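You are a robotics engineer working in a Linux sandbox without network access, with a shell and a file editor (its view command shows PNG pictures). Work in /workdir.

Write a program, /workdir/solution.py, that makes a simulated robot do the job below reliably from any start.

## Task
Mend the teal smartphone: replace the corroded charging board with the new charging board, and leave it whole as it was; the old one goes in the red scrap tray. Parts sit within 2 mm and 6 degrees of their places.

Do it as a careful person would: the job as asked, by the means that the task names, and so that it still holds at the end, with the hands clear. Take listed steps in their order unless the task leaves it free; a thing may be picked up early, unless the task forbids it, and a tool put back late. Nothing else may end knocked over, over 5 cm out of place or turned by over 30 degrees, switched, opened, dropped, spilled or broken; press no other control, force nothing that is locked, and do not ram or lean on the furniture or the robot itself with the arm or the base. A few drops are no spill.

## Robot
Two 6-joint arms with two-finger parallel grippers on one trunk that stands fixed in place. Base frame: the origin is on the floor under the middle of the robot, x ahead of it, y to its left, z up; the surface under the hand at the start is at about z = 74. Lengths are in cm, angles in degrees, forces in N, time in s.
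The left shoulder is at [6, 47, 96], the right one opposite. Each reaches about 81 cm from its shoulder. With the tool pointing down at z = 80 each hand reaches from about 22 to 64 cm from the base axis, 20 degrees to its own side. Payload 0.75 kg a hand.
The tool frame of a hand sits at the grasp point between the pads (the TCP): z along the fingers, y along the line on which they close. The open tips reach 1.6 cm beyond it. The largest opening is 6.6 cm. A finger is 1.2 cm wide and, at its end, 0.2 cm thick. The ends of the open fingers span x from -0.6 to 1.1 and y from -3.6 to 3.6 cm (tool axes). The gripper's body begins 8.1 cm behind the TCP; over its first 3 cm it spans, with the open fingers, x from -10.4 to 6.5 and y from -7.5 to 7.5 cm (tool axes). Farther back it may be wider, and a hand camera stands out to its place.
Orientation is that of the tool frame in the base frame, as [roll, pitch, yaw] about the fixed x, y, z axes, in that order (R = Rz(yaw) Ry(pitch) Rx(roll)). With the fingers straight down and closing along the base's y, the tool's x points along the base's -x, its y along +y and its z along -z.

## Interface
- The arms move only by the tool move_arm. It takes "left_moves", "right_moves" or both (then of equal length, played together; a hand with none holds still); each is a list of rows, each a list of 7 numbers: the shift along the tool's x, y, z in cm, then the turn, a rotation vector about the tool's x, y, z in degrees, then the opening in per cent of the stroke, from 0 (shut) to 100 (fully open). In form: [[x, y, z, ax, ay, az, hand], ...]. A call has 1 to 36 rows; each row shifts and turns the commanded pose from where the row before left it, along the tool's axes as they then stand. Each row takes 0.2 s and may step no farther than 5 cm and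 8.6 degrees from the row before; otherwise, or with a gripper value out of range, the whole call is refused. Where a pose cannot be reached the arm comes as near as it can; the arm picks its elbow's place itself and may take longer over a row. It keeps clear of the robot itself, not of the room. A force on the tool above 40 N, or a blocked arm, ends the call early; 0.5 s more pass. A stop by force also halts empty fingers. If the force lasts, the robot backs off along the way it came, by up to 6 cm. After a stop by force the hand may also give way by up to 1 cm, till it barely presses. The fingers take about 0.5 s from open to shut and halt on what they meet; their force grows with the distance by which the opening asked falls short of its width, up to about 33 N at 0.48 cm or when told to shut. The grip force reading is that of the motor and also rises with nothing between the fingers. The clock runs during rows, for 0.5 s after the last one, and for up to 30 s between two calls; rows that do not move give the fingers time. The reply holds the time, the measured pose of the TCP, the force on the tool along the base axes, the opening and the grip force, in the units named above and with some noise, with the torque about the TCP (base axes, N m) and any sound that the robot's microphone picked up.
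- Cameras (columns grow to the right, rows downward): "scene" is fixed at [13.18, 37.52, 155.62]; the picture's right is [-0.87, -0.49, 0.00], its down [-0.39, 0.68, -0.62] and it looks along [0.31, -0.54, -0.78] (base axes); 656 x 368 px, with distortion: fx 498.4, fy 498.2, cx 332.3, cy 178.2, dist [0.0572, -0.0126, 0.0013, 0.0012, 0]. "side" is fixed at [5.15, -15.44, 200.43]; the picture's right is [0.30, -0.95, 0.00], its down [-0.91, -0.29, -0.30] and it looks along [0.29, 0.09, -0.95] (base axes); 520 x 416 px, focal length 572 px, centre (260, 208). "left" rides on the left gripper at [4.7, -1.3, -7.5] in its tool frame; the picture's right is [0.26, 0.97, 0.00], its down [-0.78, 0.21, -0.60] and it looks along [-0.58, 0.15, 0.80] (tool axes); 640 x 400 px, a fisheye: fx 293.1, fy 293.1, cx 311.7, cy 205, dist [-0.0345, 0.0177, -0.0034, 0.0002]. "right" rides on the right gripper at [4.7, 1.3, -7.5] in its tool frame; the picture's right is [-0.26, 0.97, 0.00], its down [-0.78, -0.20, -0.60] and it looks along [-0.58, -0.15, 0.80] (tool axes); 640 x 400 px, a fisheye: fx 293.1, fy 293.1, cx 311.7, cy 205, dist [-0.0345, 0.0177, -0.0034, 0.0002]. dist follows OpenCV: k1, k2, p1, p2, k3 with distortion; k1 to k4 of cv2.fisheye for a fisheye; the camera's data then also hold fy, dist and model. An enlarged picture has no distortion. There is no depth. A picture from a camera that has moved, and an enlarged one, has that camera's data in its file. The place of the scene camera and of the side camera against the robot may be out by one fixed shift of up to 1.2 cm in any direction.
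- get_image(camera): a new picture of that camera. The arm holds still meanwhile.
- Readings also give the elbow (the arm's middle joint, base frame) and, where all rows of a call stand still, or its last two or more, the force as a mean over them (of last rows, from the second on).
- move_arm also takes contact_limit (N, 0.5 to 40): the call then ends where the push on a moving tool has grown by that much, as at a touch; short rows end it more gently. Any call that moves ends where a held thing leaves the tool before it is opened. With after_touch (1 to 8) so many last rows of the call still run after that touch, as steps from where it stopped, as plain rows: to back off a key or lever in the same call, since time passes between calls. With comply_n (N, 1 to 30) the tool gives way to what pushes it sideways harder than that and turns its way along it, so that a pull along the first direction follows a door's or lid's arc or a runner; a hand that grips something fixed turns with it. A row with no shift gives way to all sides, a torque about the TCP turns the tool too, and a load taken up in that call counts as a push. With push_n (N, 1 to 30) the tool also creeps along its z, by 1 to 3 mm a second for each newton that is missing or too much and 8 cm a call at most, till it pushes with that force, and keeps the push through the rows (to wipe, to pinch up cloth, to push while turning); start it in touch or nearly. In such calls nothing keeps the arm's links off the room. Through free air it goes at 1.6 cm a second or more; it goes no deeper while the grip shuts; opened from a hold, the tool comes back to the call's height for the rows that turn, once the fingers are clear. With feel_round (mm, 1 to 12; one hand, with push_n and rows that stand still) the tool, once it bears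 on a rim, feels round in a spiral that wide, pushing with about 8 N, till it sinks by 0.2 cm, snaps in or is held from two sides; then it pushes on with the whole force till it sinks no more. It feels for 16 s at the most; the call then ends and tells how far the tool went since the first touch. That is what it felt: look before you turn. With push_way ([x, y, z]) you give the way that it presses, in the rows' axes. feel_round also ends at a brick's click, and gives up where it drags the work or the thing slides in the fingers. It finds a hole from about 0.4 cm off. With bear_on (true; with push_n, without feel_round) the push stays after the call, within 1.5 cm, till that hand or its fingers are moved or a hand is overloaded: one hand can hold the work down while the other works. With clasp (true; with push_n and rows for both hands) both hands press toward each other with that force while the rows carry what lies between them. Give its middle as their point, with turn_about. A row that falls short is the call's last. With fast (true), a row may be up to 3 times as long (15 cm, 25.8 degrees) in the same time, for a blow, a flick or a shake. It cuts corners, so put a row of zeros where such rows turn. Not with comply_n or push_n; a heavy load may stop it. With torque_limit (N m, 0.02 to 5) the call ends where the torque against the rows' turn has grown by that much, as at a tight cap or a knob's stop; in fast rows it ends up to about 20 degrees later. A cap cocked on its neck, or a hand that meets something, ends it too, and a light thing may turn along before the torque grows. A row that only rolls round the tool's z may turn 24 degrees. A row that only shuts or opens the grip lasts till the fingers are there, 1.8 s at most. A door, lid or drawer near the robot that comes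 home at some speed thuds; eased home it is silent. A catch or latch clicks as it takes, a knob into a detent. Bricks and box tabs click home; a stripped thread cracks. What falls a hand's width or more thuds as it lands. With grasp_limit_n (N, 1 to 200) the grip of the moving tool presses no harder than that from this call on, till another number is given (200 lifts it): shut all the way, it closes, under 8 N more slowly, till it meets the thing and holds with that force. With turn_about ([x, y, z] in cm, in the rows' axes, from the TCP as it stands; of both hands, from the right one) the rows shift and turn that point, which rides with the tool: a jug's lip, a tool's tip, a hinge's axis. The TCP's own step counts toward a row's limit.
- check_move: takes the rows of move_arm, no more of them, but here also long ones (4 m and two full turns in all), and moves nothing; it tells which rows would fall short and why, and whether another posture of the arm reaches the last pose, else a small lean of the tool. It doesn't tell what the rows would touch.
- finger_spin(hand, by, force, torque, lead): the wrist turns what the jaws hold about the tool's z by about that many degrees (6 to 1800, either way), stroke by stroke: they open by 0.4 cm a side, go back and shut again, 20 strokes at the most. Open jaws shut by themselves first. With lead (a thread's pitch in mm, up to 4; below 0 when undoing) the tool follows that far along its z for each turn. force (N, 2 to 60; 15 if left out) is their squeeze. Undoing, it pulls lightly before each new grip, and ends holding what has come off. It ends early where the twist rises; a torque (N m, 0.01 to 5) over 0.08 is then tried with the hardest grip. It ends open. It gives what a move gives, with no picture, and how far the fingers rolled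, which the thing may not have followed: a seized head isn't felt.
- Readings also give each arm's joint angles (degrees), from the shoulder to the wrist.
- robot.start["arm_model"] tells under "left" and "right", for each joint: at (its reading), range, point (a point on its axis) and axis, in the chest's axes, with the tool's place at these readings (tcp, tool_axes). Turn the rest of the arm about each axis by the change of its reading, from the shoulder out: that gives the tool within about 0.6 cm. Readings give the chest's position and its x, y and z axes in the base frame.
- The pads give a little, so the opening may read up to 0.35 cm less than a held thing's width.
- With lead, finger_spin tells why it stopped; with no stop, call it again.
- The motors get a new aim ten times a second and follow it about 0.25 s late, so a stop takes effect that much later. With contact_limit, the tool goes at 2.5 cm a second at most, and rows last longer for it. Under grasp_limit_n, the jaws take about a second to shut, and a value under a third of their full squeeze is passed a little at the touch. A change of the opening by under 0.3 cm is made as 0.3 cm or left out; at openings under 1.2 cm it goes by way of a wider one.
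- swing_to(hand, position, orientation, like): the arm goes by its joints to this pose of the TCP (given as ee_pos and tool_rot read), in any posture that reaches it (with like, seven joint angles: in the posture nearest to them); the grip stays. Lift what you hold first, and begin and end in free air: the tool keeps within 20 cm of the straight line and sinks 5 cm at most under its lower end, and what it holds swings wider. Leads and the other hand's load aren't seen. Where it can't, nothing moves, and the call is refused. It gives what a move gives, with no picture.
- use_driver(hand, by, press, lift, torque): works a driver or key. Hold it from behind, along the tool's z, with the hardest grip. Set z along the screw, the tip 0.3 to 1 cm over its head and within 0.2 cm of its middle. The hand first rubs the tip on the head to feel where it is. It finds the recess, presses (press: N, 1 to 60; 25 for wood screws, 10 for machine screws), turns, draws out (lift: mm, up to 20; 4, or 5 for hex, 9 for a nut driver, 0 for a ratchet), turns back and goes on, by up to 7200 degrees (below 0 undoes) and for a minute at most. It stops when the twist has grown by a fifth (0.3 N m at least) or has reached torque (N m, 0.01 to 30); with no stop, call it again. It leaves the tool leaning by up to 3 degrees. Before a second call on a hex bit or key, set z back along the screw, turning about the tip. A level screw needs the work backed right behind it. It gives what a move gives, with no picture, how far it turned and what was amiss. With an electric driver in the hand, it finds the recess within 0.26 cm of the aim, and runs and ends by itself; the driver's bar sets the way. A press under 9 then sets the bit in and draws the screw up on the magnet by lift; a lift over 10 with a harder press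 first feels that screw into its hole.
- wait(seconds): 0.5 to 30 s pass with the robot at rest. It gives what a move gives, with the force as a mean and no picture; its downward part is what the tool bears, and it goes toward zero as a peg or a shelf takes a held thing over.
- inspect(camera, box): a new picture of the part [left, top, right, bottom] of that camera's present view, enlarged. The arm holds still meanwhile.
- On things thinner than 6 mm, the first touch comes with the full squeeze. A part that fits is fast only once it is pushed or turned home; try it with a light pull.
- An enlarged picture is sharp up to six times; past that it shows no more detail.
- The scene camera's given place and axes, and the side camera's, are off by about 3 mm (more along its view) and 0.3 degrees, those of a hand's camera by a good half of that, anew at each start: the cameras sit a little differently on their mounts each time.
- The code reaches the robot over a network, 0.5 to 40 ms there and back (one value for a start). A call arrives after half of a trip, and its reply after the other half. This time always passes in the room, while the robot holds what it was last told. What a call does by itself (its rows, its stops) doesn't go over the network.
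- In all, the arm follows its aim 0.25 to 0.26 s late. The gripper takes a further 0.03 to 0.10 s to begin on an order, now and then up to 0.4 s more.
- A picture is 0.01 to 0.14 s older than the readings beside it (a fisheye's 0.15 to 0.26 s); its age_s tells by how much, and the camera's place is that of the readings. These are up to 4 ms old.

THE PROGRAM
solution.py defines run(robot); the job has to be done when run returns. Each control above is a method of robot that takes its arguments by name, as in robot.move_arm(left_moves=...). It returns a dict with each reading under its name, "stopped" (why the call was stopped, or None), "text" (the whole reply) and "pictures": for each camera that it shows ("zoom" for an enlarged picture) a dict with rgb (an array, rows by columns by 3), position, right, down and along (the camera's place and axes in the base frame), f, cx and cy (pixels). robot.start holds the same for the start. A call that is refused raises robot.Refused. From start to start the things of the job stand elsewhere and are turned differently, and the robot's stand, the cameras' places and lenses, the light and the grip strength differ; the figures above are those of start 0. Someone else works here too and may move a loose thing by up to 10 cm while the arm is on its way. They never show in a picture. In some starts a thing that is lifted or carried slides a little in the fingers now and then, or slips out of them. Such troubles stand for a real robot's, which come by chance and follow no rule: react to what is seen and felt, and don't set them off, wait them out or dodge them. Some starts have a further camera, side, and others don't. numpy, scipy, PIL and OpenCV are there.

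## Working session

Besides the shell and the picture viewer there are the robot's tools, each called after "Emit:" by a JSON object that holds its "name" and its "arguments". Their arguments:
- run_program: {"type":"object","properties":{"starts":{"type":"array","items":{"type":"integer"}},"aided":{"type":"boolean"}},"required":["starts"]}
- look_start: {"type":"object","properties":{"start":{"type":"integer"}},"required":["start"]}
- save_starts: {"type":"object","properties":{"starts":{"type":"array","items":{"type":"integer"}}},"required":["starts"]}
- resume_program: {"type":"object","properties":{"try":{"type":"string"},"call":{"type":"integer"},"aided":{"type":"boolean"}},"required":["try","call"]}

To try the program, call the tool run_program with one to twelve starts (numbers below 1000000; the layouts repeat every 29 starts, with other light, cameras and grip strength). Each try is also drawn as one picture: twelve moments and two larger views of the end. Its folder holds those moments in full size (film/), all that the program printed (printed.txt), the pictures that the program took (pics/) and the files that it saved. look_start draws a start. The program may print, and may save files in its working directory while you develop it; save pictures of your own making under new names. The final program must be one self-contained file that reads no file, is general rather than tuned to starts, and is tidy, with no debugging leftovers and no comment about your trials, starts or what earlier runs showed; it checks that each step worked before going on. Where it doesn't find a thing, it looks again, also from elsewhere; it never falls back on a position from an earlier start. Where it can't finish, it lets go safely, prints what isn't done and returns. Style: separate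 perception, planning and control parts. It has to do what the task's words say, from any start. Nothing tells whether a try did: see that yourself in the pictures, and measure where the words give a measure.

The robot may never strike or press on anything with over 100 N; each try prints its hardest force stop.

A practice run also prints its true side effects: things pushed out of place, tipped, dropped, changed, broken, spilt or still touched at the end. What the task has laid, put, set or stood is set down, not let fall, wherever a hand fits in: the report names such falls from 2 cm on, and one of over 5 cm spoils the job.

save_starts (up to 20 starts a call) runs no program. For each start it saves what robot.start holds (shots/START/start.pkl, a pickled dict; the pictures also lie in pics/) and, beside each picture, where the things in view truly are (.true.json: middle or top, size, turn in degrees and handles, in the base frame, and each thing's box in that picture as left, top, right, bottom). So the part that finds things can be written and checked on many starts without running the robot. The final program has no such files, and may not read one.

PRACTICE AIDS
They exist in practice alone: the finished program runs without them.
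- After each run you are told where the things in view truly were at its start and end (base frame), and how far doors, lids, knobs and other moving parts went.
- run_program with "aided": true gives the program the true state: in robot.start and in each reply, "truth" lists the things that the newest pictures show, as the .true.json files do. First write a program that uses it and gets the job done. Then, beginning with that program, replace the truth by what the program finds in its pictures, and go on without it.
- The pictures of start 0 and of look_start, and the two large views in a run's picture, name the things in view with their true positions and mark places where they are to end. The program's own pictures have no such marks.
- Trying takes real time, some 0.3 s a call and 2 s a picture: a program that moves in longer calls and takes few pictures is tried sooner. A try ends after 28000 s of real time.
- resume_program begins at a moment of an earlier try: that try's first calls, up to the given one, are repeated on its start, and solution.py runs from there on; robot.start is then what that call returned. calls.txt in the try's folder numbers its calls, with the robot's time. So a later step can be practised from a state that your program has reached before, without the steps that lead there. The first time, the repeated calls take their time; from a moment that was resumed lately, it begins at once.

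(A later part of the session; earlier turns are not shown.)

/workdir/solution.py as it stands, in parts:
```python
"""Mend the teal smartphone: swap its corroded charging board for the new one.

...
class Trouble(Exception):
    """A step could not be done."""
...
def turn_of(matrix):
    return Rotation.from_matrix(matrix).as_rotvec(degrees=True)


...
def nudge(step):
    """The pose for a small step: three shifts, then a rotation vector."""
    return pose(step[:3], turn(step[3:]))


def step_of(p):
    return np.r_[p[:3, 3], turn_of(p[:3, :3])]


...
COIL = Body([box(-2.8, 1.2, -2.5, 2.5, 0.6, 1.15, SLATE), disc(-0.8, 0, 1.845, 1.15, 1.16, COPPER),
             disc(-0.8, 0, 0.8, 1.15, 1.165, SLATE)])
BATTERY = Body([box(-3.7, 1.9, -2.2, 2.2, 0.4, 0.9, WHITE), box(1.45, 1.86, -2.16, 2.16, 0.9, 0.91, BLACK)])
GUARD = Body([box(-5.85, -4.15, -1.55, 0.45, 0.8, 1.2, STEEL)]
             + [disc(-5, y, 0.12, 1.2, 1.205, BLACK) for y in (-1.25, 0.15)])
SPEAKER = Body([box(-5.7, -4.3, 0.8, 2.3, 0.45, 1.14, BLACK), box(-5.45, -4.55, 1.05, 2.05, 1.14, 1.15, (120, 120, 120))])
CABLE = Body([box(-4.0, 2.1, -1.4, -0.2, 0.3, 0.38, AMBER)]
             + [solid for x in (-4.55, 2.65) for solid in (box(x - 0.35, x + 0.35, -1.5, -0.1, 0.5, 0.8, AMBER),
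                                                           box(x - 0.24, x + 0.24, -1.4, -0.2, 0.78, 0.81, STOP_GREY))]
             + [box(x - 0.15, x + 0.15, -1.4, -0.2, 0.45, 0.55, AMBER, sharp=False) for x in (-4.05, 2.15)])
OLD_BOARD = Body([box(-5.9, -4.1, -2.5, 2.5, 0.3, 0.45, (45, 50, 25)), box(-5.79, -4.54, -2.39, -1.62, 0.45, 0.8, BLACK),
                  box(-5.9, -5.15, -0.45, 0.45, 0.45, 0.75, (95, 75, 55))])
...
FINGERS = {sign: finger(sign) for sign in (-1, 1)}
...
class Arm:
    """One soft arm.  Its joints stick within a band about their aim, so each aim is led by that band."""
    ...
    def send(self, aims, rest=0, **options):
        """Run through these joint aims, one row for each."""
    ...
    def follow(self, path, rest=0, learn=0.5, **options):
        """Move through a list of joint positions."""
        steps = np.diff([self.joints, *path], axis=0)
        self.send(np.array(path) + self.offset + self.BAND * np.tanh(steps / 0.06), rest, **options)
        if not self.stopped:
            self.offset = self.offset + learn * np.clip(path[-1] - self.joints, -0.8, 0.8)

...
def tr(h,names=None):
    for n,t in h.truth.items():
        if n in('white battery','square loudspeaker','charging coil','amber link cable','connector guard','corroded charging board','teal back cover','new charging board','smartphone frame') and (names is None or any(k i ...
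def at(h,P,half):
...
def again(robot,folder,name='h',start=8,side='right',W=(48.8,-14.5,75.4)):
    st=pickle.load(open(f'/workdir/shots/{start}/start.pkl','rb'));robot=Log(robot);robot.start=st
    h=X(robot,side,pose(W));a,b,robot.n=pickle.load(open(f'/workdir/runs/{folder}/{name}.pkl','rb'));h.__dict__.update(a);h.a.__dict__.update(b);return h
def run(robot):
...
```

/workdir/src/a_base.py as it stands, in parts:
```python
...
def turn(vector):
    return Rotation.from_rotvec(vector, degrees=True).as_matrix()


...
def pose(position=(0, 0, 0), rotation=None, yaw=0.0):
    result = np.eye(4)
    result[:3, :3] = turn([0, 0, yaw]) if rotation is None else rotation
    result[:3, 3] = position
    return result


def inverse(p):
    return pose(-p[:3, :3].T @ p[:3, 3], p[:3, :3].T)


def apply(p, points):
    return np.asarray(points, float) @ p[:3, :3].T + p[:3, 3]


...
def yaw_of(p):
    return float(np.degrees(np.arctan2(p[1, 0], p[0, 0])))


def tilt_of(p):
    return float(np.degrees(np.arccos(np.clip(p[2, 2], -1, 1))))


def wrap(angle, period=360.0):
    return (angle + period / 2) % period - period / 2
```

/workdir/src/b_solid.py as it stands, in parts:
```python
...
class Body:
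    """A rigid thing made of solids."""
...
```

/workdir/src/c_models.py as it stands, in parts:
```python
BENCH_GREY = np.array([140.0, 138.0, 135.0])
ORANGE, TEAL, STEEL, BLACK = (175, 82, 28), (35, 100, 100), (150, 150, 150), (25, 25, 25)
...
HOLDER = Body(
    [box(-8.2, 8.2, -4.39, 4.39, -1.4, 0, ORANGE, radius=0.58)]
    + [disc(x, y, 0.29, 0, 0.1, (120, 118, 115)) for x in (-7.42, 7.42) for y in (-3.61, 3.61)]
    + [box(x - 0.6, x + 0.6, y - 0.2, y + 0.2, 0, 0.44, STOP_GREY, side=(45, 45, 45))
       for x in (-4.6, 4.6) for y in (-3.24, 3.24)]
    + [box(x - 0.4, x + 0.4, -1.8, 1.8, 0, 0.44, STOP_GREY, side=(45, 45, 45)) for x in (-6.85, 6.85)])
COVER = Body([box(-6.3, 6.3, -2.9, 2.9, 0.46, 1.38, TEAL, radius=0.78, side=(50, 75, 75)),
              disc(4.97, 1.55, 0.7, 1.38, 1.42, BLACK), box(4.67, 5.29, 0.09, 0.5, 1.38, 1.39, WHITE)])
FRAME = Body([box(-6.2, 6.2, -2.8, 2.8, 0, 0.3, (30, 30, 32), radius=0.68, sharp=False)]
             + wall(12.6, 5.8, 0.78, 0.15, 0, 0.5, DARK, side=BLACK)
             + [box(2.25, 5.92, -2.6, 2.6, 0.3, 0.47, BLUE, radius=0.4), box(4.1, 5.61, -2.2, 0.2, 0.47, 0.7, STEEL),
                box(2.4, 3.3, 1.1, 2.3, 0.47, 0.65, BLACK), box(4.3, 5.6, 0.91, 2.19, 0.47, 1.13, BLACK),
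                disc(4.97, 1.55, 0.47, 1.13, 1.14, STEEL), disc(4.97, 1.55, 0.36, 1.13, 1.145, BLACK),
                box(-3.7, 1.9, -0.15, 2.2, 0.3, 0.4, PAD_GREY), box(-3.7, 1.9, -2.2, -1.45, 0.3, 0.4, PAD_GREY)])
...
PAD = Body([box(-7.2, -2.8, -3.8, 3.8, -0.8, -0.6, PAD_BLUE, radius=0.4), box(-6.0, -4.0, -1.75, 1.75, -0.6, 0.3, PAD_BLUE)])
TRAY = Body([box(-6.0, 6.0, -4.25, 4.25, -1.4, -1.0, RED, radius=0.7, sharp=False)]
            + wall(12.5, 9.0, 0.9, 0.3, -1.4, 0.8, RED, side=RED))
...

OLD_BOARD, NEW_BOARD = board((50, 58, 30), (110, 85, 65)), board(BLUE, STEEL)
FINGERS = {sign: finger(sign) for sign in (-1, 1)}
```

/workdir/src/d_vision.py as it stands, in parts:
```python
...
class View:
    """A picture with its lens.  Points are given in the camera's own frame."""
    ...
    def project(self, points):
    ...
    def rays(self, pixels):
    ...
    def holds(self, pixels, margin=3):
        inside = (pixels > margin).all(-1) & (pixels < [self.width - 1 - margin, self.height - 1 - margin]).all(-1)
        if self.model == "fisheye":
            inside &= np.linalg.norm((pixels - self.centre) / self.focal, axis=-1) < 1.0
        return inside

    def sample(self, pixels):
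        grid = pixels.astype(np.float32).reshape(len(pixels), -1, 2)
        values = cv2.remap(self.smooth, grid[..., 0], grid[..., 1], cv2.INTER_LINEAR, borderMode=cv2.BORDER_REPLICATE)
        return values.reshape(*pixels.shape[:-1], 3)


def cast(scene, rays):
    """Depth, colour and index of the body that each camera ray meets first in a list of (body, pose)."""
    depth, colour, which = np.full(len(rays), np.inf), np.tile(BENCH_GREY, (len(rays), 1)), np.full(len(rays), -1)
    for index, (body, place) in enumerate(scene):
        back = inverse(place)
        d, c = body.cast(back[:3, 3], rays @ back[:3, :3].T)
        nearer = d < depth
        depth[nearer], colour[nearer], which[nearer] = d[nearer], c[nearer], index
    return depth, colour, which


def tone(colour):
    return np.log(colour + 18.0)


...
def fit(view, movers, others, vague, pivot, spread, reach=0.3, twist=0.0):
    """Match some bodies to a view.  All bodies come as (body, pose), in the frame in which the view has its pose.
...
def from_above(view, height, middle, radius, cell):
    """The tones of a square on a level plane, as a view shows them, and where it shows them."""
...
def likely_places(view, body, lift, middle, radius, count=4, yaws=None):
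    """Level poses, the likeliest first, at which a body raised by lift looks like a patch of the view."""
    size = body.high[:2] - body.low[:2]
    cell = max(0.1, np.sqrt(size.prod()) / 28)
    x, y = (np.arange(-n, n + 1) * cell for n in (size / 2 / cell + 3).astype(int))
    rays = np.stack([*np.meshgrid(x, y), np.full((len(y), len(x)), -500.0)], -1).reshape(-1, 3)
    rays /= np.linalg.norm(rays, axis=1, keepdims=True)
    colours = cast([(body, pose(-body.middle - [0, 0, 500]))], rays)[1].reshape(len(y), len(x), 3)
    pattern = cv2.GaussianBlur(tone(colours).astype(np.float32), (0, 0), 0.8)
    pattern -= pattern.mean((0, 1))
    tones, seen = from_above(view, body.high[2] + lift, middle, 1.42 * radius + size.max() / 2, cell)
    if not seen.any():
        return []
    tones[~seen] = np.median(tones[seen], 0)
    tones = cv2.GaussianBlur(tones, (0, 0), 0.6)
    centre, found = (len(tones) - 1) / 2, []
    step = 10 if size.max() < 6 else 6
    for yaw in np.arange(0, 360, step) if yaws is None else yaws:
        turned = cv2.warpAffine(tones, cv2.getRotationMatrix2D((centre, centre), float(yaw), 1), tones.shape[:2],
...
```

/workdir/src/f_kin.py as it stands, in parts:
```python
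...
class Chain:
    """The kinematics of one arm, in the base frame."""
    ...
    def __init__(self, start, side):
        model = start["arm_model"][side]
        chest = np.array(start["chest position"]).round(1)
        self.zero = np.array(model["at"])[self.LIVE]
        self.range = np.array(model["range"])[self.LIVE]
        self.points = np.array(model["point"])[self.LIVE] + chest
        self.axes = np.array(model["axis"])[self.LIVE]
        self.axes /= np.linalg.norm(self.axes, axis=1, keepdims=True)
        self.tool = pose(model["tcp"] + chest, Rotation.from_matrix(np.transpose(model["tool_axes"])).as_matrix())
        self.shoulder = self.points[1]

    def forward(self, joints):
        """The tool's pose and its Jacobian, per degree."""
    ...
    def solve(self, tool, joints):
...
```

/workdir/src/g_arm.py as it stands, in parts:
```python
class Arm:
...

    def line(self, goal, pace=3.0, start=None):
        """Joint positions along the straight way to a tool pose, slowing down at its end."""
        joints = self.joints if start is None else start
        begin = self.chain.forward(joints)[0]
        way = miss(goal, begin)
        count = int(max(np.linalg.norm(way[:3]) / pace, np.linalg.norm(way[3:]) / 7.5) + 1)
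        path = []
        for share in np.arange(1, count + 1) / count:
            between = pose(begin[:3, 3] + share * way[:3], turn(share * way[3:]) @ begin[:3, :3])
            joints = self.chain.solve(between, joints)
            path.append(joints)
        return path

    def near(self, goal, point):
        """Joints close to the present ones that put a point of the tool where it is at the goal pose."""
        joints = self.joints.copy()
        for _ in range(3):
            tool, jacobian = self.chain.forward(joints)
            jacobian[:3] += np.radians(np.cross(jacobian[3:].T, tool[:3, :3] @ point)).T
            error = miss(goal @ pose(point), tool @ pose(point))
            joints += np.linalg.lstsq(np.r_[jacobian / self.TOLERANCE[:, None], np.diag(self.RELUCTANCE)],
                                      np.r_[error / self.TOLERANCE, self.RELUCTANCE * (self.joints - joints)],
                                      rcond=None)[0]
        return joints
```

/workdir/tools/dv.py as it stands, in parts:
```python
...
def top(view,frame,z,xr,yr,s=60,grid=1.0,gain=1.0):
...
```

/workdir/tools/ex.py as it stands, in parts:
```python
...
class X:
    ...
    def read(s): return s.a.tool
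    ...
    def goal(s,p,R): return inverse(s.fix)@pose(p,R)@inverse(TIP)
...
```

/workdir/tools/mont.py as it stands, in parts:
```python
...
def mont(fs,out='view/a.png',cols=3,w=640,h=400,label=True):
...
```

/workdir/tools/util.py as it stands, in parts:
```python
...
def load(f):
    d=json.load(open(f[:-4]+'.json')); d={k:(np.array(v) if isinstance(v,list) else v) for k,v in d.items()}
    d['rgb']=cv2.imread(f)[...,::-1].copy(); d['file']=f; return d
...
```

```bash
cd /workdir && python3 - <<'E'
s=open('src/d_vision.py').read()
s=s.replace("from_above(view, body.high[2] + lift, middle,","from_above(view, 0.75 * body.high[2] + 0.25 * body.low[2] + lift, middle,")
s+='''def right_way_round(view, body, place):
    """The pose, or the same one turned by half a turn, whichever fits the colours in the view better."""
    flipped = place @ pose(body.middle, yaw=180) @ pose(-body.middle)
    x, y = (np.linspace(body.low[k], body.high[k], 90) for k in (0, 1))
    camera = inverse(view.pose)
    pixels = view.project(apply(camera @ place, np.stack([*np.meshgrid(x, y), np.full((90, 90), body.high[2])], -1)))
    one, other = (tone(cast([(body, camera @ p)], view.rays(pixels.reshape(-1, 2)))[1]) for p in (place, flipped))
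    seen = view.holds(pixels).ravel()
    rest = (tone(view.sample(pixels)).reshape(-1, 3) - (one + other) / 2)[seen]
    return place if ((one - other)[seen] * (rest - np.median(rest, 0))).sum() > 0 else flipped


def bare_bench(view, middle, radius, cell):
    """Which cells of a square about the holder this view shows as empty bench top."""
    tones, seen = from_above(view, BENCH, middle, radius, cell)
    tones = cv2.GaussianBlur(tones, (0, 0), 1.0)
    steep = np.sqrt(sum((np.gradient(tones, cell, axis=k) ** 2).sum(2) for k in (0, 1)))
    colourless = np.ptp(tones - np.median(tones[seen], 0), axis=2) < 0.25 if seen.any() else seen
    count, labels = cv2.connectedComponents((seen & colourless & (steep < 0.12)).astype(np.uint8), connectivity=4)
    line = (np.arange(len(tones)) - len(tones) // 2) * cell
    outside = np.maximum(np.abs(line + middle[0])[None] - HOLDER.high[0], np.abs(line + middle[1])[:, None] - HOLDER.high[1])
    ring = (outside > 0) & (outside < 6) & (labels > 0)
    free = np.zeros(seen.shape, bool)
    if ring.sum() * cell ** 2 > 10:
        usual = np.median(tones[ring], 0)
        for label in np.flatnonzero(np.bincount(labels.ravel())[1:] * cell ** 2 > 15) + 1:
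            difference = np.median(tones[labels == label], 0) - usual
            if np.ptp(difference) < 0.08 and abs(difference.mean()) < 0.3:
                free |= labels == label
    return free


'''
open('src/d_vision.py','w').write(s)
s=open('src/c_models.py').read()
s=s.replace("BENCH_GREY = np","BENCH = -1.4\nBENCH_GREY = np")
s=s.replace("OLD_BOARD, NEW_BOARD =","PHONE_IN_HOLDER = Body(HOLDER.solids + FRAME.solids[:21] + COVER.solids)\nOLD_BOARD, NEW_BOARD =")
open('src/c_models.py','w').write(s)
E
cat > /tmp/t1.py <<'E'
exec(open('tools/dv.py').read())
import time
ims=[]
for s in range(29):
    st=pickle.load(open(f'shots/{s}/start.pkl','rb'))
    T={}
    for c in st['pictures']:
        j=json.load(open(f'shots/{s}/pics/000_{c}.true.json'));j=j if isinstance(j,list) else j.get('things',j)
        for t in j: T[t['name']]=t
    W=np.array([*T['teal back cover']['centre'][:2],75.4])
    out=[]
    for c in('scene','side'):
        v=View(st['pictures'][c]);t0=time.time()
        best=None;B=PHONE_IN_HOLDER
        for pl in likely_places(v,B,75.4,np.array([42,0.]),26,count=2):
            r=fit(v,[(B,pl)],[],[],pl,[1.5,1.5,.3,.5,.5,5],reach=2,twist=5)
            if best is None or r.support*r.count>best[0].support*best[0].count: best=(r,r.motion@pl)
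        r,q=best;q=right_way_round(v,B,q);o=f'{c} {r.support:.2f} {np.round(q[:3,3]-W,1)} {yaw_of(q):.1f}'
        v.pose=inverse(q)@v.pose
        for B,n,lift in((TRAY,'red scrap tray',0),(NEW_BOARD,'new charging board',-0.6)):
            best=None
            for pl in likely_places(v,B,lift,np.zeros(2),26,count=3):
                r=fit(v,[(B,pl)],[(PAD,pl)] if lift else [],[],pl@pose(B.middle),[1,1,.2,.5,.5,5],reach=1.5 if not lift else 0.6,twist=6)
                if best is None or r.support>best[0].support: best=(r,r.motion@pl)
            if best is None: o+=' none';continue
            r,q=best;o+=f' / {r.support:.2f} {np.round(apply(q,B.middle)[:2]+W[:2]-T[n]["centre"][:2],1)} {wrap(yaw_of(q)-T[n]["yaw"]-90*(lift!=0),180):.0f}' if n in T else ' ?'
        out.append(o)
        if c=='scene':
            f=bare_bench(v,np.array([-8,0.]),28,0.25)[::-1];im=top(v,inverse(v.pose),-1.4,(-36,20.25),(-28.25,28),s=4,grid=0)
            im[f]=im[f]//2+np.uint8([0,120,0]);ims.append(im)
    print(s,' | '.join(out))
mont(ims,cols=8,w=225,h=225)
E
python3 /tmp/t1.py
```

```text
0 scene 0.51 [-0.3 -0.   0. ] -0.4 / 0.87 [ 0.4 -0.3] 0 / 0.83 [0.1 0. ] 0 | side 0.82 [0.4 0.3 0. ] -0.1 / 0.60 [ 0.1 -0.1] 0 / 0.80 [-0.1  0.1] 0
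1 scene 0.82 [0.2 0.5 0.2] -0.5 / 0.87 [0.1 0.5] 0 / 0.89 [-0.1  0.1] -0 | side 0.89 [ 0.  -0.4  0.1] -0.0 / 0.85 [0.1 0.1] 0 / 0.89 [-0.   0.1] -0
2 scene 0.76 [-0.1  0.6  0.2] -0.5 / 0.53 [-30.7 -23.4] 1 / 0.60 [-1.2 12.3] -1 | side 0.85 [0.2 0.3 0.1] 0.1 / 0.75 [ 0.7 -0.1] 1 / 0.89 [-0.1  0.1] -0
3 scene 0.72 [0.1 0.3 0.1] -0.6 / 0.88 [0.1 0.4] 0 / 0.89 [-0.1  0. ] -0 | side 0.85 [ 0.1 -0.1  0.1] -0.2 / 0.80 [0.1 0.1] 0 / 0.89 [-0.1  0.2] 0
4 scene 0.75 [-0.8  0.3  0.1] 0.3 / 0.80 [0.1 0.3] -2 / 0.73 [-11.3  -6.4] 10 | side 0.88 [0.1 0.3 0.1] 0.0 / 0.75 [0.1 0.2] 0 / 0.96 [0.1 0.1] -0
5 scene 0.76 [0.3 0.9 0. ] -0.1 / 0.84 [0.1 0.3] 1 / 0.44 [1.5 2.6] -41 | side 0.88 [0.2 0.1 0.1] -0.0 / 0.67 [-0.   0.1] 0 / 0.84 [-0.   0.1] -1
6 scene 0.74 [ 0.3 -0.1  0.1] 0.3 / 0.84 [ 0.2 -0.2] -0 / 0.84 [0.1 0.1] -0 | side 0.85 [-0.2 -0.1  0.1] -0.1 / 0.89 [0.1 0.1] 0 / 0.87 [-0.1  0.1] -1
7 scene 0.71 [0.2 0.8 0.2] -0.4 / 0.89 [0.2 0.5] 1 / 0.85 [-0.1  0.1] -1 | side 0.85 [-0.1 -0.1  0. ] -0.4 / 0.51 [12.7  4.2] 90 / 0.60 [-0.2  0.1] 3
8 scene 0.75 [ 0.4 -0.1  0.1] 0.2 / 0.83 [ 0.2 -0.2] -0 / 0.88 [0.  0.1] -0 | side 0.87 [ 0.5 -0.2  0.2] -0.1 / 0.65 [-0.   0.1] 0 / 0.92 [0.  0.1] -0
9 scene 0.88 [-0.4 -0.1  0.2] -0.2 / 0.72 [0.1 0. ] -0 / 0.65 [-0.1  0. ] 1 | side 0.68 [0.  0.1 0. ] -0.3 / 0.90 [0.1 0.2] 0 / 0.90 [-0.1  0.1] 0
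10 scene 0.65 [0.4 0.2 0.1] -0.7 / 0.52 [-0.5 -5.9] -8 / 0.69 [  0.1 -36.3] 9 | side 0.86 [ 0.2 -0.3  0.1] -0.3 / 0.82 [-0.   0.2] -0 / 0.94 [-0.1  0.2] 0
11 scene 0.71 [-0.1  0.1  0.1] 0.1 / 0.88 [ 0.1 -0. ] 1 / 0.80 [-0.1  0.1] -0 | side 0.53 [ 0.2 -0.   0.1] -0.2 / 0.78 [0.2 0.1] 0 / 0.90 [0.  0.1] -0
12 scene 0.77 [ 0.1 -0.2  0. ] -0.2 / 0.83 [0.2 0.2] 1 / 0.89 [-0. -0.] -0 | side 0.93 [-0. -0.  0.] 0.0 / 0.81 [0.2 0.2] -1 / 0.87 [-0.   0.1] -0
13 scene 0.86 [-0.   0.3  0.1] 0.2 / 0.90 [ 0.1 -0.1] 0 / 0.91 [0.2 0. ] -0 | side 0.91 [0.3 0.1 0.1] 0.2 / 0.94 [0.  0.1] 0 / 0.90 [0.1 0.2] -0
14 scene 0.69 [0.1 0.5 0. ] 0.3 / 0.88 [0.4 0.2] -0 / 0.77 [0.2 0.1] -0 | side 0.87 [ 0.5 -0.3  0. ] -0.2 / 0.84 [0.1 0.1] -0 / 0.78 [-0.   0.2] 0
15 scene 0.74 [0.7 1.6 0.1] 0.4 / 0.82 [0.1 0.4] 1 / 0.75 [-0.1 -0.1] -1 | side 0.87 [0.3 0.  0. ] -0.0 / 0.62 [0.3 0.1] -0 / 0.85 [0.  0.1] -0
16 scene 0.79 [-0.4 -0.1  0.1] 0.0 / 0.71 [0.6 0.3] 2 / 0.71 [0.  0.1] -1 | side 0.85 [-0.1  0.2  0. ] -0.2 / 0.53 [0.2 0.6] 0 / 0.92 [-0.1  0.1] -0
17 scene 0.85 [ 0.3 -0.3  0.2] 0.2 / 0.51 [0.2 0.1] -1 / 0.84 [0.1 0. ] -0 | side 0.90 [0.1 0.1 0. ] -0.1 / 0.94 [0.2 0.1] -0 / 0.92 [0.  0.1] 0
18 scene 0.74 [-0.2  0.6  0.2] -0.4 / 0.82 [0.1 0.5] 0 / 0.95 [-0.2  0. ] 0 | side 0.84 [ 0.2 -0.3  0.1] -0.4 / 0.77 [0.1 0.4] 1 / 0.88 [-0.1  0.2] 0
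19 scene 0.82 [0.3 0.7 0.1] 0.1 / 0.86 [0.1 0.3] 1 / 0.79 [-0.1  0.2] -0 | side 0.84 [ 0.6 -0.3  0.1] -0.1 / 0.88 [0.2 0.2] -0 / 0.86 [-0.1  0.1] 1
20 scene 0.72 [ 0.4 -0.5  0.2] 0.2 / 0.81 [0.3 0. ] -1 / 0.81 [0.  0.2] -0 | side 0.89 [ 0.3 -0.1  0.1] 0.3 / 0.91 [0.1 0.2] -0 / 0.87 [0.  0.1] 0
21 scene 0.80 [-0.5  0.  -0.1] 0.0 / 0.86 [0.  0.3] -1 / 0.90 [ 0.  -0.1] 0 | side 0.87 [0.2 0.1 0. ] 0.2 / 0.83 [-0.   0.1] -0 / 0.87 [-0.   0.1] 0
22 scene 0.75 [-0.2  0.8 -0. ] -0.2 / 0.83 [ 0.1 -0.2] 0 / 0.76 [-0. -0.] -0 | side 0.85 [0.1 0.2 0.1] 0.1 / 0.78 [0.  0.1] -0 / 0.88 [-0.   0.1] -0
23 scene 0.68 [0.5 0.7 0.2] 0.1 / 1.00 [0.3 0.4] -0 / 0.85 [-0.1  0.2] -0 | side 0.90 [-0.  -0.2  0. ] -0.1 / 0.88 [0.1 0.1] -1 / 0.84 [-0.1  0.1] 1
24 scene 0.72 [0.4 0.4 0. ] -0.4 / 0.77 [0.  0.2] -0 / 0.62 [ 1.9 -2.6] -43 | side 0.86 [ 0.3 -0.1  0.2] -0.0 / 0.65 [0.1 0.3] -1 / 0.91 [0.  0.2] -0
25 scene 0.67 [-0.2 -0.2 -0. ] -0.2 / 0.88 [0.1 0.2] 1 / 0.84 [-0.  -0.1] -0 | side 0.81 [ 0.4 -0.2  0.1] 179.9 / 0.76 [ -9.5 -28.1] -1 / 0.90 [ 11.6 -25.1] -1
26 scene 0.68 [0.2 0.1 0. ] 0.0 / 0.90 [ 0.1 -0.2] -0 / 0.80 [-0.1  0.2] 1 | side 0.79 [0.1 0.1 0.1] 0.2 / 0.57 [ 16.9 -30.6] 81 / 0.93 [0.1 0.1] -0
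27 scene 0.77 [0.6 0.5 0.2] -0.1 / 0.84 [0.3 0.5] 1 / 0.91 [-0.1 -0. ] -1 | side 0.73 [ 0.2 -0.5 -0. ] -0.3 / 0.77 [-0.1 -0. ] -0 / 0.57 [  5.6 -27.4] 8
28 scene 0.52 [ 0.2 -0.6  0.1] -2.0 / 0.86 [0.1 0.4] 2 / 0.86 [-0.4  0.2] 1 | side 0.81 [0.3 0.3 0. ] -0.0 / 0.81 [0. 0.] 1 / 0.91 [-0.1  0.1] -0
```

View /workdir/view/a.png

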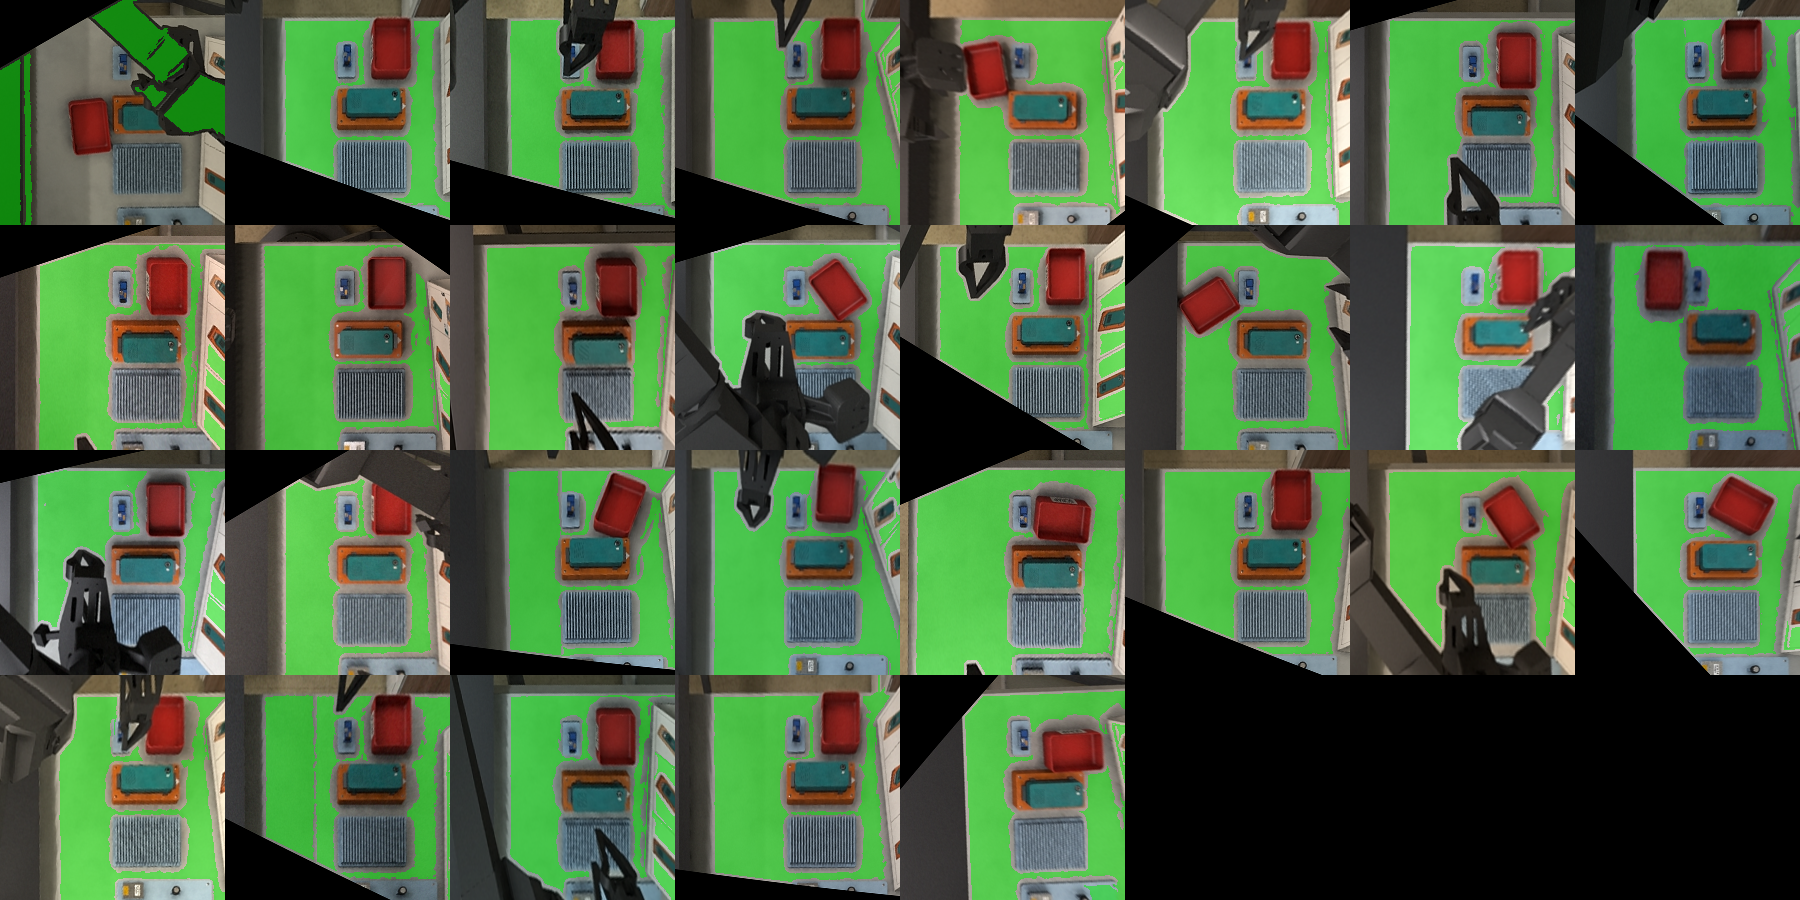

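```bash
cd /workdir && python3 - <<'E'
s=open('src/d_vision.py').read()
a=s.index('def right_way_round');b=s.index('def bare_bench')
s=s[:a]+'''def likeness(view, body, place, others=(), vague=()):
    """How well the colours on and round a body agree with a view, from -1 to 1."""
    x, y = (np.linspace(body.low[k] - 0.3, body.high[k] + 0.3, 70) for k in (0, 1))
    camera = inverse(view.pose)
    grid = np.stack([*np.meshgrid(x, y), np.full((70, 70), body.high[2])], -1).reshape(-1, 3)
    pixels = view.project(apply(camera @ place, grid))
    _, colours, which = cast([(b, camera @ p) for b, p in [(body, place), *others, *vague]], view.rays(pixels))
    seen = view.holds(pixels) & (which <= len(others))
    if (seen & (which == 0)).sum() < 400:
        return 0.0
    drawn, shown = (tones - tones.mean(0) for tones in (tone(colours[seen]), tone(view.sample(pixels))[seen]))
    return float(2 * (drawn * shown).sum() / ((drawn ** 2).sum() + (shown ** 2).sum()))


def half_turned(body, place):
    return place @ pose(body.middle, yaw=180) @ pose(-body.middle)


'''+s[b:]
s=s.replace("        usual = np.median(tones[ring], 0)\n","        brightness = tones[ring].sum(1)\n        usual = np.median(tones[ring][brightness >= np.median(brightness)], 0)\n")
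open('src/d_vision.py','w').write(s)

s=open('src/f_kin.py').read()
s=s.replace("        self.shoulder = self.points[1]\n","        self.shoulder, self.wrist = self.points[1], apply(inverse(self.tool), self.points[4])\n")
s=s.replace('''        return joints


def miss''','''        return joints

    def posture(self, tool):
        """The joint angles for a tool pose, found from the posture at the start."""
        heading = tool[:3, 3] - self.shoulder, self.tool[:3, 3] - self.shoulder
        guess = self.zero.copy()
        guess[0] += wrap(np.degrees(np.arctan2(*heading[0][1::-1]) - np.arctan2(*heading[1][1::-1]))) * self.axes[0, 2]
        guess[5] += yaw_of(tool @ inverse(self.forward(guess)[0])) * np.sign(self.axes[5, 2])
        joints = self.solve(tool, guess)
        joints[5] = self.range[5].mean() + wrap(joints[5] - self.range[5].mean())
        return joints

    def stretch(self, tool):
        """How far the wrist is from the shoulder with the tool at this pose."""
        return np.linalg.norm(apply(tool, self.wrist) - self.shoulder)


def miss''')
open('src/f_kin.py','w').write(s)

s=open('src/g_arm.py').read()
a=s.index('    def line(');b=s.index('    def near(')
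s=s[:a]+'''    def line(self, goal, pace):
        """Joint positions along the straight way to a tool pose."""
        joints, end = self.joints, self.chain.posture(goal)
        count = int(max(np.linalg.norm(miss(goal, self.tool)[:3]) / pace, np.abs(end - joints)[3:].max() / 7.5) + 1)
        path = []
        for share in np.arange(1, count + 1) / count:
            between = self.chain.forward(self.joints + share * (end - self.joints))[0]
            between[:3, 3] = self.tool[:3, 3] + share * (goal[:3, 3] - self.tool[:3, 3])
            joints = self.chain.solve(between, joints)
            path.append(joints)
        return path

'''+s[b:]
open('src/g_arm.py','w').write(s)
E
cat > /tmp/t2.py <<'E'
exec(open('tools/dv.py').read())
st=pickle.load(open('shots/8/start.pkl','rb'))
for side in('left','right'):
    c=Chain(st,side);print(c.zero,c.range.tolist(),c.wrist,c.axes.round(2).tolist())
    for yaw in(0,90,-90,170,-170):
        T=pose([45,-10*(1 if side=='right' else -1),77],turn([0,0,yaw])@np.diag([-1.,1,-1]));q=c.posture(T);print(yaw,q.round(1),np.abs(miss(T,c.forward(q)[0])).max().round(3),c.stretch(T).round(1))
st,log=pickle.load(open('runs/018_start8/log.pkl','rb'))
for n,k,r in log:
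    if n=='inspect': print([x for x in r if x!='truth'],r['text'][:600]);break
print(open('runs/018_start8/pics/210_zoom.json').read())
E
python3 /tmp/t2.py
```

```text
[61.85 26.09 55.52  0.07 99.24 61.73] [[-175.0, 175.0], [-104.0, 70.0], [2.0, 178.0], [-175.0, 175.0], [-105.0, 126.0], [-175.0, 175.0]] [ -0.014  -0.002 -19.972] [[0.0, 0.0, -1.0], [0.88, 0.47, 0.0], [0.88, 0.47, 0.0], [-0.47, 0.87, -0.15], [0.88, 0.47, -0.0], [0.01, -0.01, 1.0]]
0 [43.5 50.6 66.1  0.  63.4 43.4] 0.0 53.8
90 [ 43.5  50.6  66.1   0.   63.3 133.4] 0.0 53.8
-90 [ 43.5  50.6  66.1  -0.   63.4 -46.5] 0.0 53.8
170 [  43.5   50.6   66.1   -0.    63.3 -146.5] 0.0 53.8
-170 [  43.5   50.6   66.1   -0.    63.3 -126.5] 0.0 53.8
[13.9  13.02 80.44  0.05 87.15 13.74] [[-175.0, 175.0], [-104.0, 70.0], [2.0, 178.0], [-175.0, 175.0], [-105.0, 126.0], [-175.0, 175.0]] [ -0.002  -0.004 -19.971] [[0.0, 0.0, 1.0], [-0.24, 0.97, 0.0], [-0.24, 0.97, 0.0], [0.97, 0.24, -0.06], [-0.24, 0.97, 0.0], [-0.01, -0.0, -1.0]]
0 [43.5 50.6 66.1  0.  63.3 43.4] 0.0 53.8
90 [ 43.5  50.6  66.1  -0.   63.4 -46.5] 0.0 53.8
-90 [ 43.5  50.6  66.1   0.   63.3 133.4] 0.0 53.8
170 [  43.5   50.6   66.1   -0.    63.3 -126.5] 0.0 53.8
-170 [  43.5   50.6   66.1   -0.    63.3 -146.5] 0.0 53.8
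['stopped', 'text', '1.40 times; it has an f, cx and cy of its own'] 1.40 times; it has an f, cx and cy of its own
{"position": [37.85, -13.83, 87.64], "right": [0.2301, 0.9708, 0.0681], "down": [0.6789, -0.2102, 0.7035], "along": [0.6972, -0.1157, -0.7074], "f": 1492.2, "cx": 209.0, "cy": 259.5, "age_s": 0.18}
```

```bash
cd /workdir && cat > src/h_hand.py <<'E'
TIP = pose([0.4, 0, 1.59])
STROKE = 6.6


def attitude(yaw=0.0, lean=0.0):
    """Fingers down and closing across the given heading, with their tips leaning toward it."""
    return turn([0, 0, yaw]) @ turn([0, -lean, 0]) @ np.diag([-1.0, 1.0, -1.0])


def raised(place, height):
    return pose([0, 0, height]) @ place


class Hand:
    """An arm with its fingers and its camera.  It is steered by the pose of its finger tips in the holder's frame."""

    def __init__(self, robot, side, holder):
        self.robot, self.side, self.arm = robot, side, Arm(robot, side)
        self.lens = View(robot.start["pictures"][side])
        self.nominal = inverse(self.arm.chain.tool) @ self.lens.pose
        self.mount, self.base = self.nominal.copy(), inverse(holder)
        self.shift, self.skew = np.zeros(3), np.eye(3)
        self.anchored, self.squeeze = False, 200

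    @property
    def tip(self):
        read = self.base @ self.arm.tool @ TIP
        return pose(read[:3, 3] + self.shift, self.skew @ read[:3, :3])

    @property
    def camera(self):
        return self.tip @ inverse(TIP) @ self.mount

    def fingers(self):
        return [(FINGERS[sign], self.tip @ inverse(TIP) @ pose([0, sign * self.arm.gap / 2, 0])) for sign in (-1, 1)]

    def tool_for(self, tip):
        return inverse(self.base) @ pose(tip[:3, 3] - self.shift, self.skew.T @ tip[:3, :3]) @ inverse(TIP)

    def correct(self, motion):
        """Take into account that the fixed things appear moved by this much."""
        true, tip = inverse(motion) @ self.tip, self.tip
        self.shift = self.shift + true[:3, 3] - tip[:3, 3]
        self.skew = true[:3, :3] @ tip[:3, :3].T @ self.skew

    def stretch(self, tip):
        """How far the arm has to reach for a pose; infinite if a joint would come to its end."""
        chain, tool = self.arm.chain, self.tool_for(tip)
        stretch = chain.stretch(tool)
        if stretch > 60:
            return stretch
        joints = chain.posture(tool)
        return stretch if ((joints > chain.range[:, 0] + 4) & (joints < chain.range[:, 1] - 4)).all() else np.inf

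    def look(self, points=None, least=110):
        """A picture, enlarged so that it holds these points if any are given."""
        if points is None:
            view = View(self.robot.get_image(camera=self.side)["pictures"][self.side])
        else:
            view = enlarge(self.robot, self.side, self.lens, apply(inverse(self.camera), points), least)
        self.arm.tool = view.pose @ inverse(self.nominal)
        view.pose = self.camera
        return view

    def calibrate(self):
        """Find how the camera sits on the hand, from a picture of the open fingers."""
        view = self.look(np.concatenate([apply(place, body.corners[:4]) for body, place in self.fingers()]), 280)
        result = fit(view, self.fingers(), [], [], self.camera, [0.2, 0.2, 0.2, 0.2, 0.2, 0.2], reach=0.35)
        if result.support > 0.6:
            self.mount = inverse(result.motion @ self.tip @ inverse(TIP)) @ self.camera
        return result.support > 0.6

    def check(self):
        if self.arm.stopped:
            raise Trouble(f"the {self.side} arm stopped: {self.arm.stopped}")

    def grip(self, opening, squeeze=200):
        self.arm.opening = float(np.clip(100 * opening / STROKE, 0, 100))
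        self.arm.send([], rest=2, **({} if squeeze == self.squeeze else {"grasp_limit_n": squeeze}))
        self.squeeze = squeeze

    def go(self, tip, pace=3.0, **options):
        self.arm.follow(self.arm.line(self.tool_for(tip), pace), **options)
        self.check()

    def rise(self, height, pace=1.0, **options):
        self.go(raised(self.tip, height), pace, **{"learn": 0.0, **options})

    def travel(self, tip, floor):
        """Go to a pose in free air, no lower than the floor on the way, and come to rest for a picture."""
        far = np.linalg.norm((tip - self.tip)[:2, 3]) > 1.5
        if far and self.tip[2, 3] < floor - 0.4:
            self.rise(floor - self.tip[2, 3])
        if far and tip[2, 3] < floor - 0.3:
            self.go(raised(tip, floor - tip[2, 3]))
            self.go(tip, pace=1.0, rest=1)
        else:
            self.go(tip, rest=2)

    def step(self, tip, point=(0, 0, 0), **options):
        """One small move that puts a point, given in the frame of the tips, where it is at this pose."""
        joints = self.arm.near(self.tool_for(tip), apply(TIP, point))
        self.arm.follow([(joints + self.arm.joints) / 2, joints], **options)
        self.check()

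    def settle(self, tip, points, across, upright, tries=4):
        """Step toward a pose till the readings put these points within the given distances of their goals."""
        for _ in range(tries):
            self.step(tip, np.mean(points, 0), rest=1)
            errors = apply(self.tip, points) - apply(tip, points)
            if np.linalg.norm(errors[:, :2], axis=1).max() < across and abs(errors[:, 2].mean()) < upright:
                break


E
python3 - <<'E'
s=open('/workdir/src/d_vision.py').read()
s=s.replace('''def cast(scene''','''def enlarge(robot, camera, lens, points, least):
    """A new, enlarged picture of a square that holds these points, given in the camera's frame, as far as it can."""
    pixels = np.clip(lens.project(points), 0, [lens.width, lens.height])
    half = np.clip(np.ptp(pixels, axis=0).max() / 2 + 8, least / 2, lens.height / 2)
    middle = np.clip((pixels.min(0) + pixels.max(0)) / 2, half, [lens.width - half, lens.height - half])
    return View(robot.inspect(camera=camera, box=[int(v) for v in np.r_[middle - half, middle + half]])["pictures"]["zoom"])


def cast(scene''')
open('/workdir/src/d_vision.py','w').write(s)
E
cat > src/i_bench.py <<'E'
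# ----------------------------------------------------------------------------- what lies on the bench

class Thing:
    """A body with its pose in the holder's frame, or with the hand that holds it."""

    def __init__(self, name, body, place=None, two_sided=False):
        self.name, self.body, self.place, self.two_sided = name, body, place, two_sided
        self.hand, self.in_hand, self.seated = None, None, place is not None

    @property
    def pose(self):
        return self.hand.tip @ self.in_hand if self.hand else self.place

    @property
    def middle(self):
        return apply(self.pose, self.body.middle)

    def corners(self, margin=0.0):
        low, high = self.body.low - [margin, margin, 0], self.body.high + [margin, margin, 0]
        return np.stack(np.meshgrid(*zip(low, high)), -1).reshape(-1, 3)

    def move(self, motion):
        if self.hand:
            self.in_hand = inverse(self.hand.tip) @ motion @ self.pose
        else:
            self.place = motion @ self.place


class Part(Thing):
    """A part of the phone; its body is drawn where it sits in the phone.

    The finger tips take it at grip, heading yaw, where it is width wide and leaves them play to open in the phone.
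    It is let go hover above its seat, and then pushed home at the points listed in presses.
    """

    def __init__(self, name, body, grip, yaw, width, play, hover, presses=(), squeeze=200, **options):
        super().__init__(name, body, **{"place": np.eye(4), **options})
        self.grip, self.yaw, self.width, self.play = np.array(grip, float), yaw, width, play
        self.hover, self.presses, self.squeeze = hover, presses, squeeze

    def hold(self, lean):
        """The pose of the finger tips on the part."""
        return pose(self.grip + [0, 0, 0.4 * abs(np.sin(np.radians(lean)))], attitude(self.yaw, lean))


class Bench:
    """The things of the job, and how pictures tell where they are."""

    def __init__(self):
        on_board = dict(grip=(-5.2, -2.02, 0.5), yaw=0, width=0.73, play=0.77, hover=0.3)
        self.old = Part("corroded board", OLD_BOARD, **on_board)
        self.new = Part("new board", NEW_BOARD, **on_board, place=None)
        self.stack = [
            Part("link cable", CABLE, (2.65, -0.8, 0.5), 0, 1.4, 0.8, 0.2, [(2.65, -0.8), (-4.55, -0.8)], two_sided=True),
            Part("battery", BATTERY, (-0.9, 0, 0.55), 0, 4.4, 0.8, 0.3),
            Part("loudspeaker", SPEAKER, (-5, 1.55, 0.8), 0, 1.5, 0.7, 0.3, two_sided=True),
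            Part("connector guard", GUARD, (-5, -0.55, 0.88), -90, 1.7, 0.6, 0.2, [(-4.8, -0.55)], two_sided=True),
            Part("charging coil", COIL, (-0.8, 0, 0.78), 0, 5.0, 0.8, 0.55, squeeze=12, two_sided=True),
            Part("back cover", COVER, (-1.5, 0, 0.65), 0, 5.8, 0.8, 0.4, [(0, 0)])]
        self.cover = self.stack[-1]
        self.holder, self.frame = Thing("holder", HOLDER, np.eye(4)), Thing("frame", FRAME, np.eye(4))
        self.tray, self.pad = Thing("scrap tray", TRAY, two_sided=True), Thing("pad", PAD)
        self.holder.seated = False
        self.things = [self.holder, self.frame, self.old, self.new, *self.stack, self.tray, self.pad]

    def phone(self):
        return [thing for thing in self.things if thing.seated]

    def surroundings(self, hand, movers):
        """The other things as two lists of (body, pose): those whose pose is sure, and those that ride on the hand."""
        rest = [thing for thing in self.things if thing not in movers and thing.pose is not None]
        loose = [thing for thing in rest if thing.hand or not thing.seated and self.over_holder(thing)]
        return ([(thing.body, thing.pose) for thing in rest if thing not in loose],
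                [(thing.body, thing.pose) for thing in loose] + (hand.fingers() if hand else []))

    def over_holder(self, thing):
        return isinstance(thing, Part) and (np.abs(thing.middle[:2]) < HOLDER.high[:2] + 1).all()

    def match(self, hand, view, movers, pivot, spread, reach, twist):
        return fit(view, [(thing.body, thing.pose) for thing in movers], *self.surroundings(hand, movers),
                   pivot, spread, reach, twist)

    def anchor(self, hand, view, reach=0.4):
        """Correct the hand's pose by where a view shows the holder with the phone."""
        pivot = pose([*np.clip(hand.tip[:2, 3], -5, 5), 0.3])
        for reach in (reach, 2.5 * reach):
            result = self.match(hand, view, [self.holder, *self.phone()], pivot,
                                [reach, reach, reach, 3, 3, 3], reach, 3 * min(reach, 2))
            if result.support > 0.55 and result.count > 120:
                hand.correct(result.motion)
                view.pose = hand.camera
                return True
        return False

    def measure_phone(self, hand, view):
        """The phone has a little play in the holder."""
        result = self.match(hand, view, self.phone(), self.frame.place, [0.05, 0.05, 0.002, 0.02, 0.02, 0.3], 0.15, 0)
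        if result.support > 0.6 and result.count > 200:
            for thing in self.phone():
                thing.move(result.motion)

    def measure(self, hand, view, thing, reach, twist, rise=0.3, tilt=1.5):
        """Correct a thing's pose by a view.  It may be off by reach and twist, and up or down by rise and tilt."""
        pivot = thing.pose @ pose(thing.body.middle)
        result = self.match(hand, view, [thing], pivot, [reach, reach, rise, tilt, tilt, max(twist, 1)], reach, twist)
        found = result.support > 0.5 and result.count >= 16
        if found:
            thing.move(result.motion)
        return found

    def identify(self, hand, view, thing, lifts, middle, radius, yaws=None):
        """The pose at which a view shows a thing best, and how alike they are; its last known pose is not used."""
        others, vague = self.surroundings(hand, [thing])
        best = 0.0, None
        for lift in lifts:
            for place in likely_places(view, thing.body, lift, middle, radius, yaws=yaws):
                reach = float(np.clip(0.15 * np.linalg.norm((thing.body.high - thing.body.low)[:2]), 0.5, 2))
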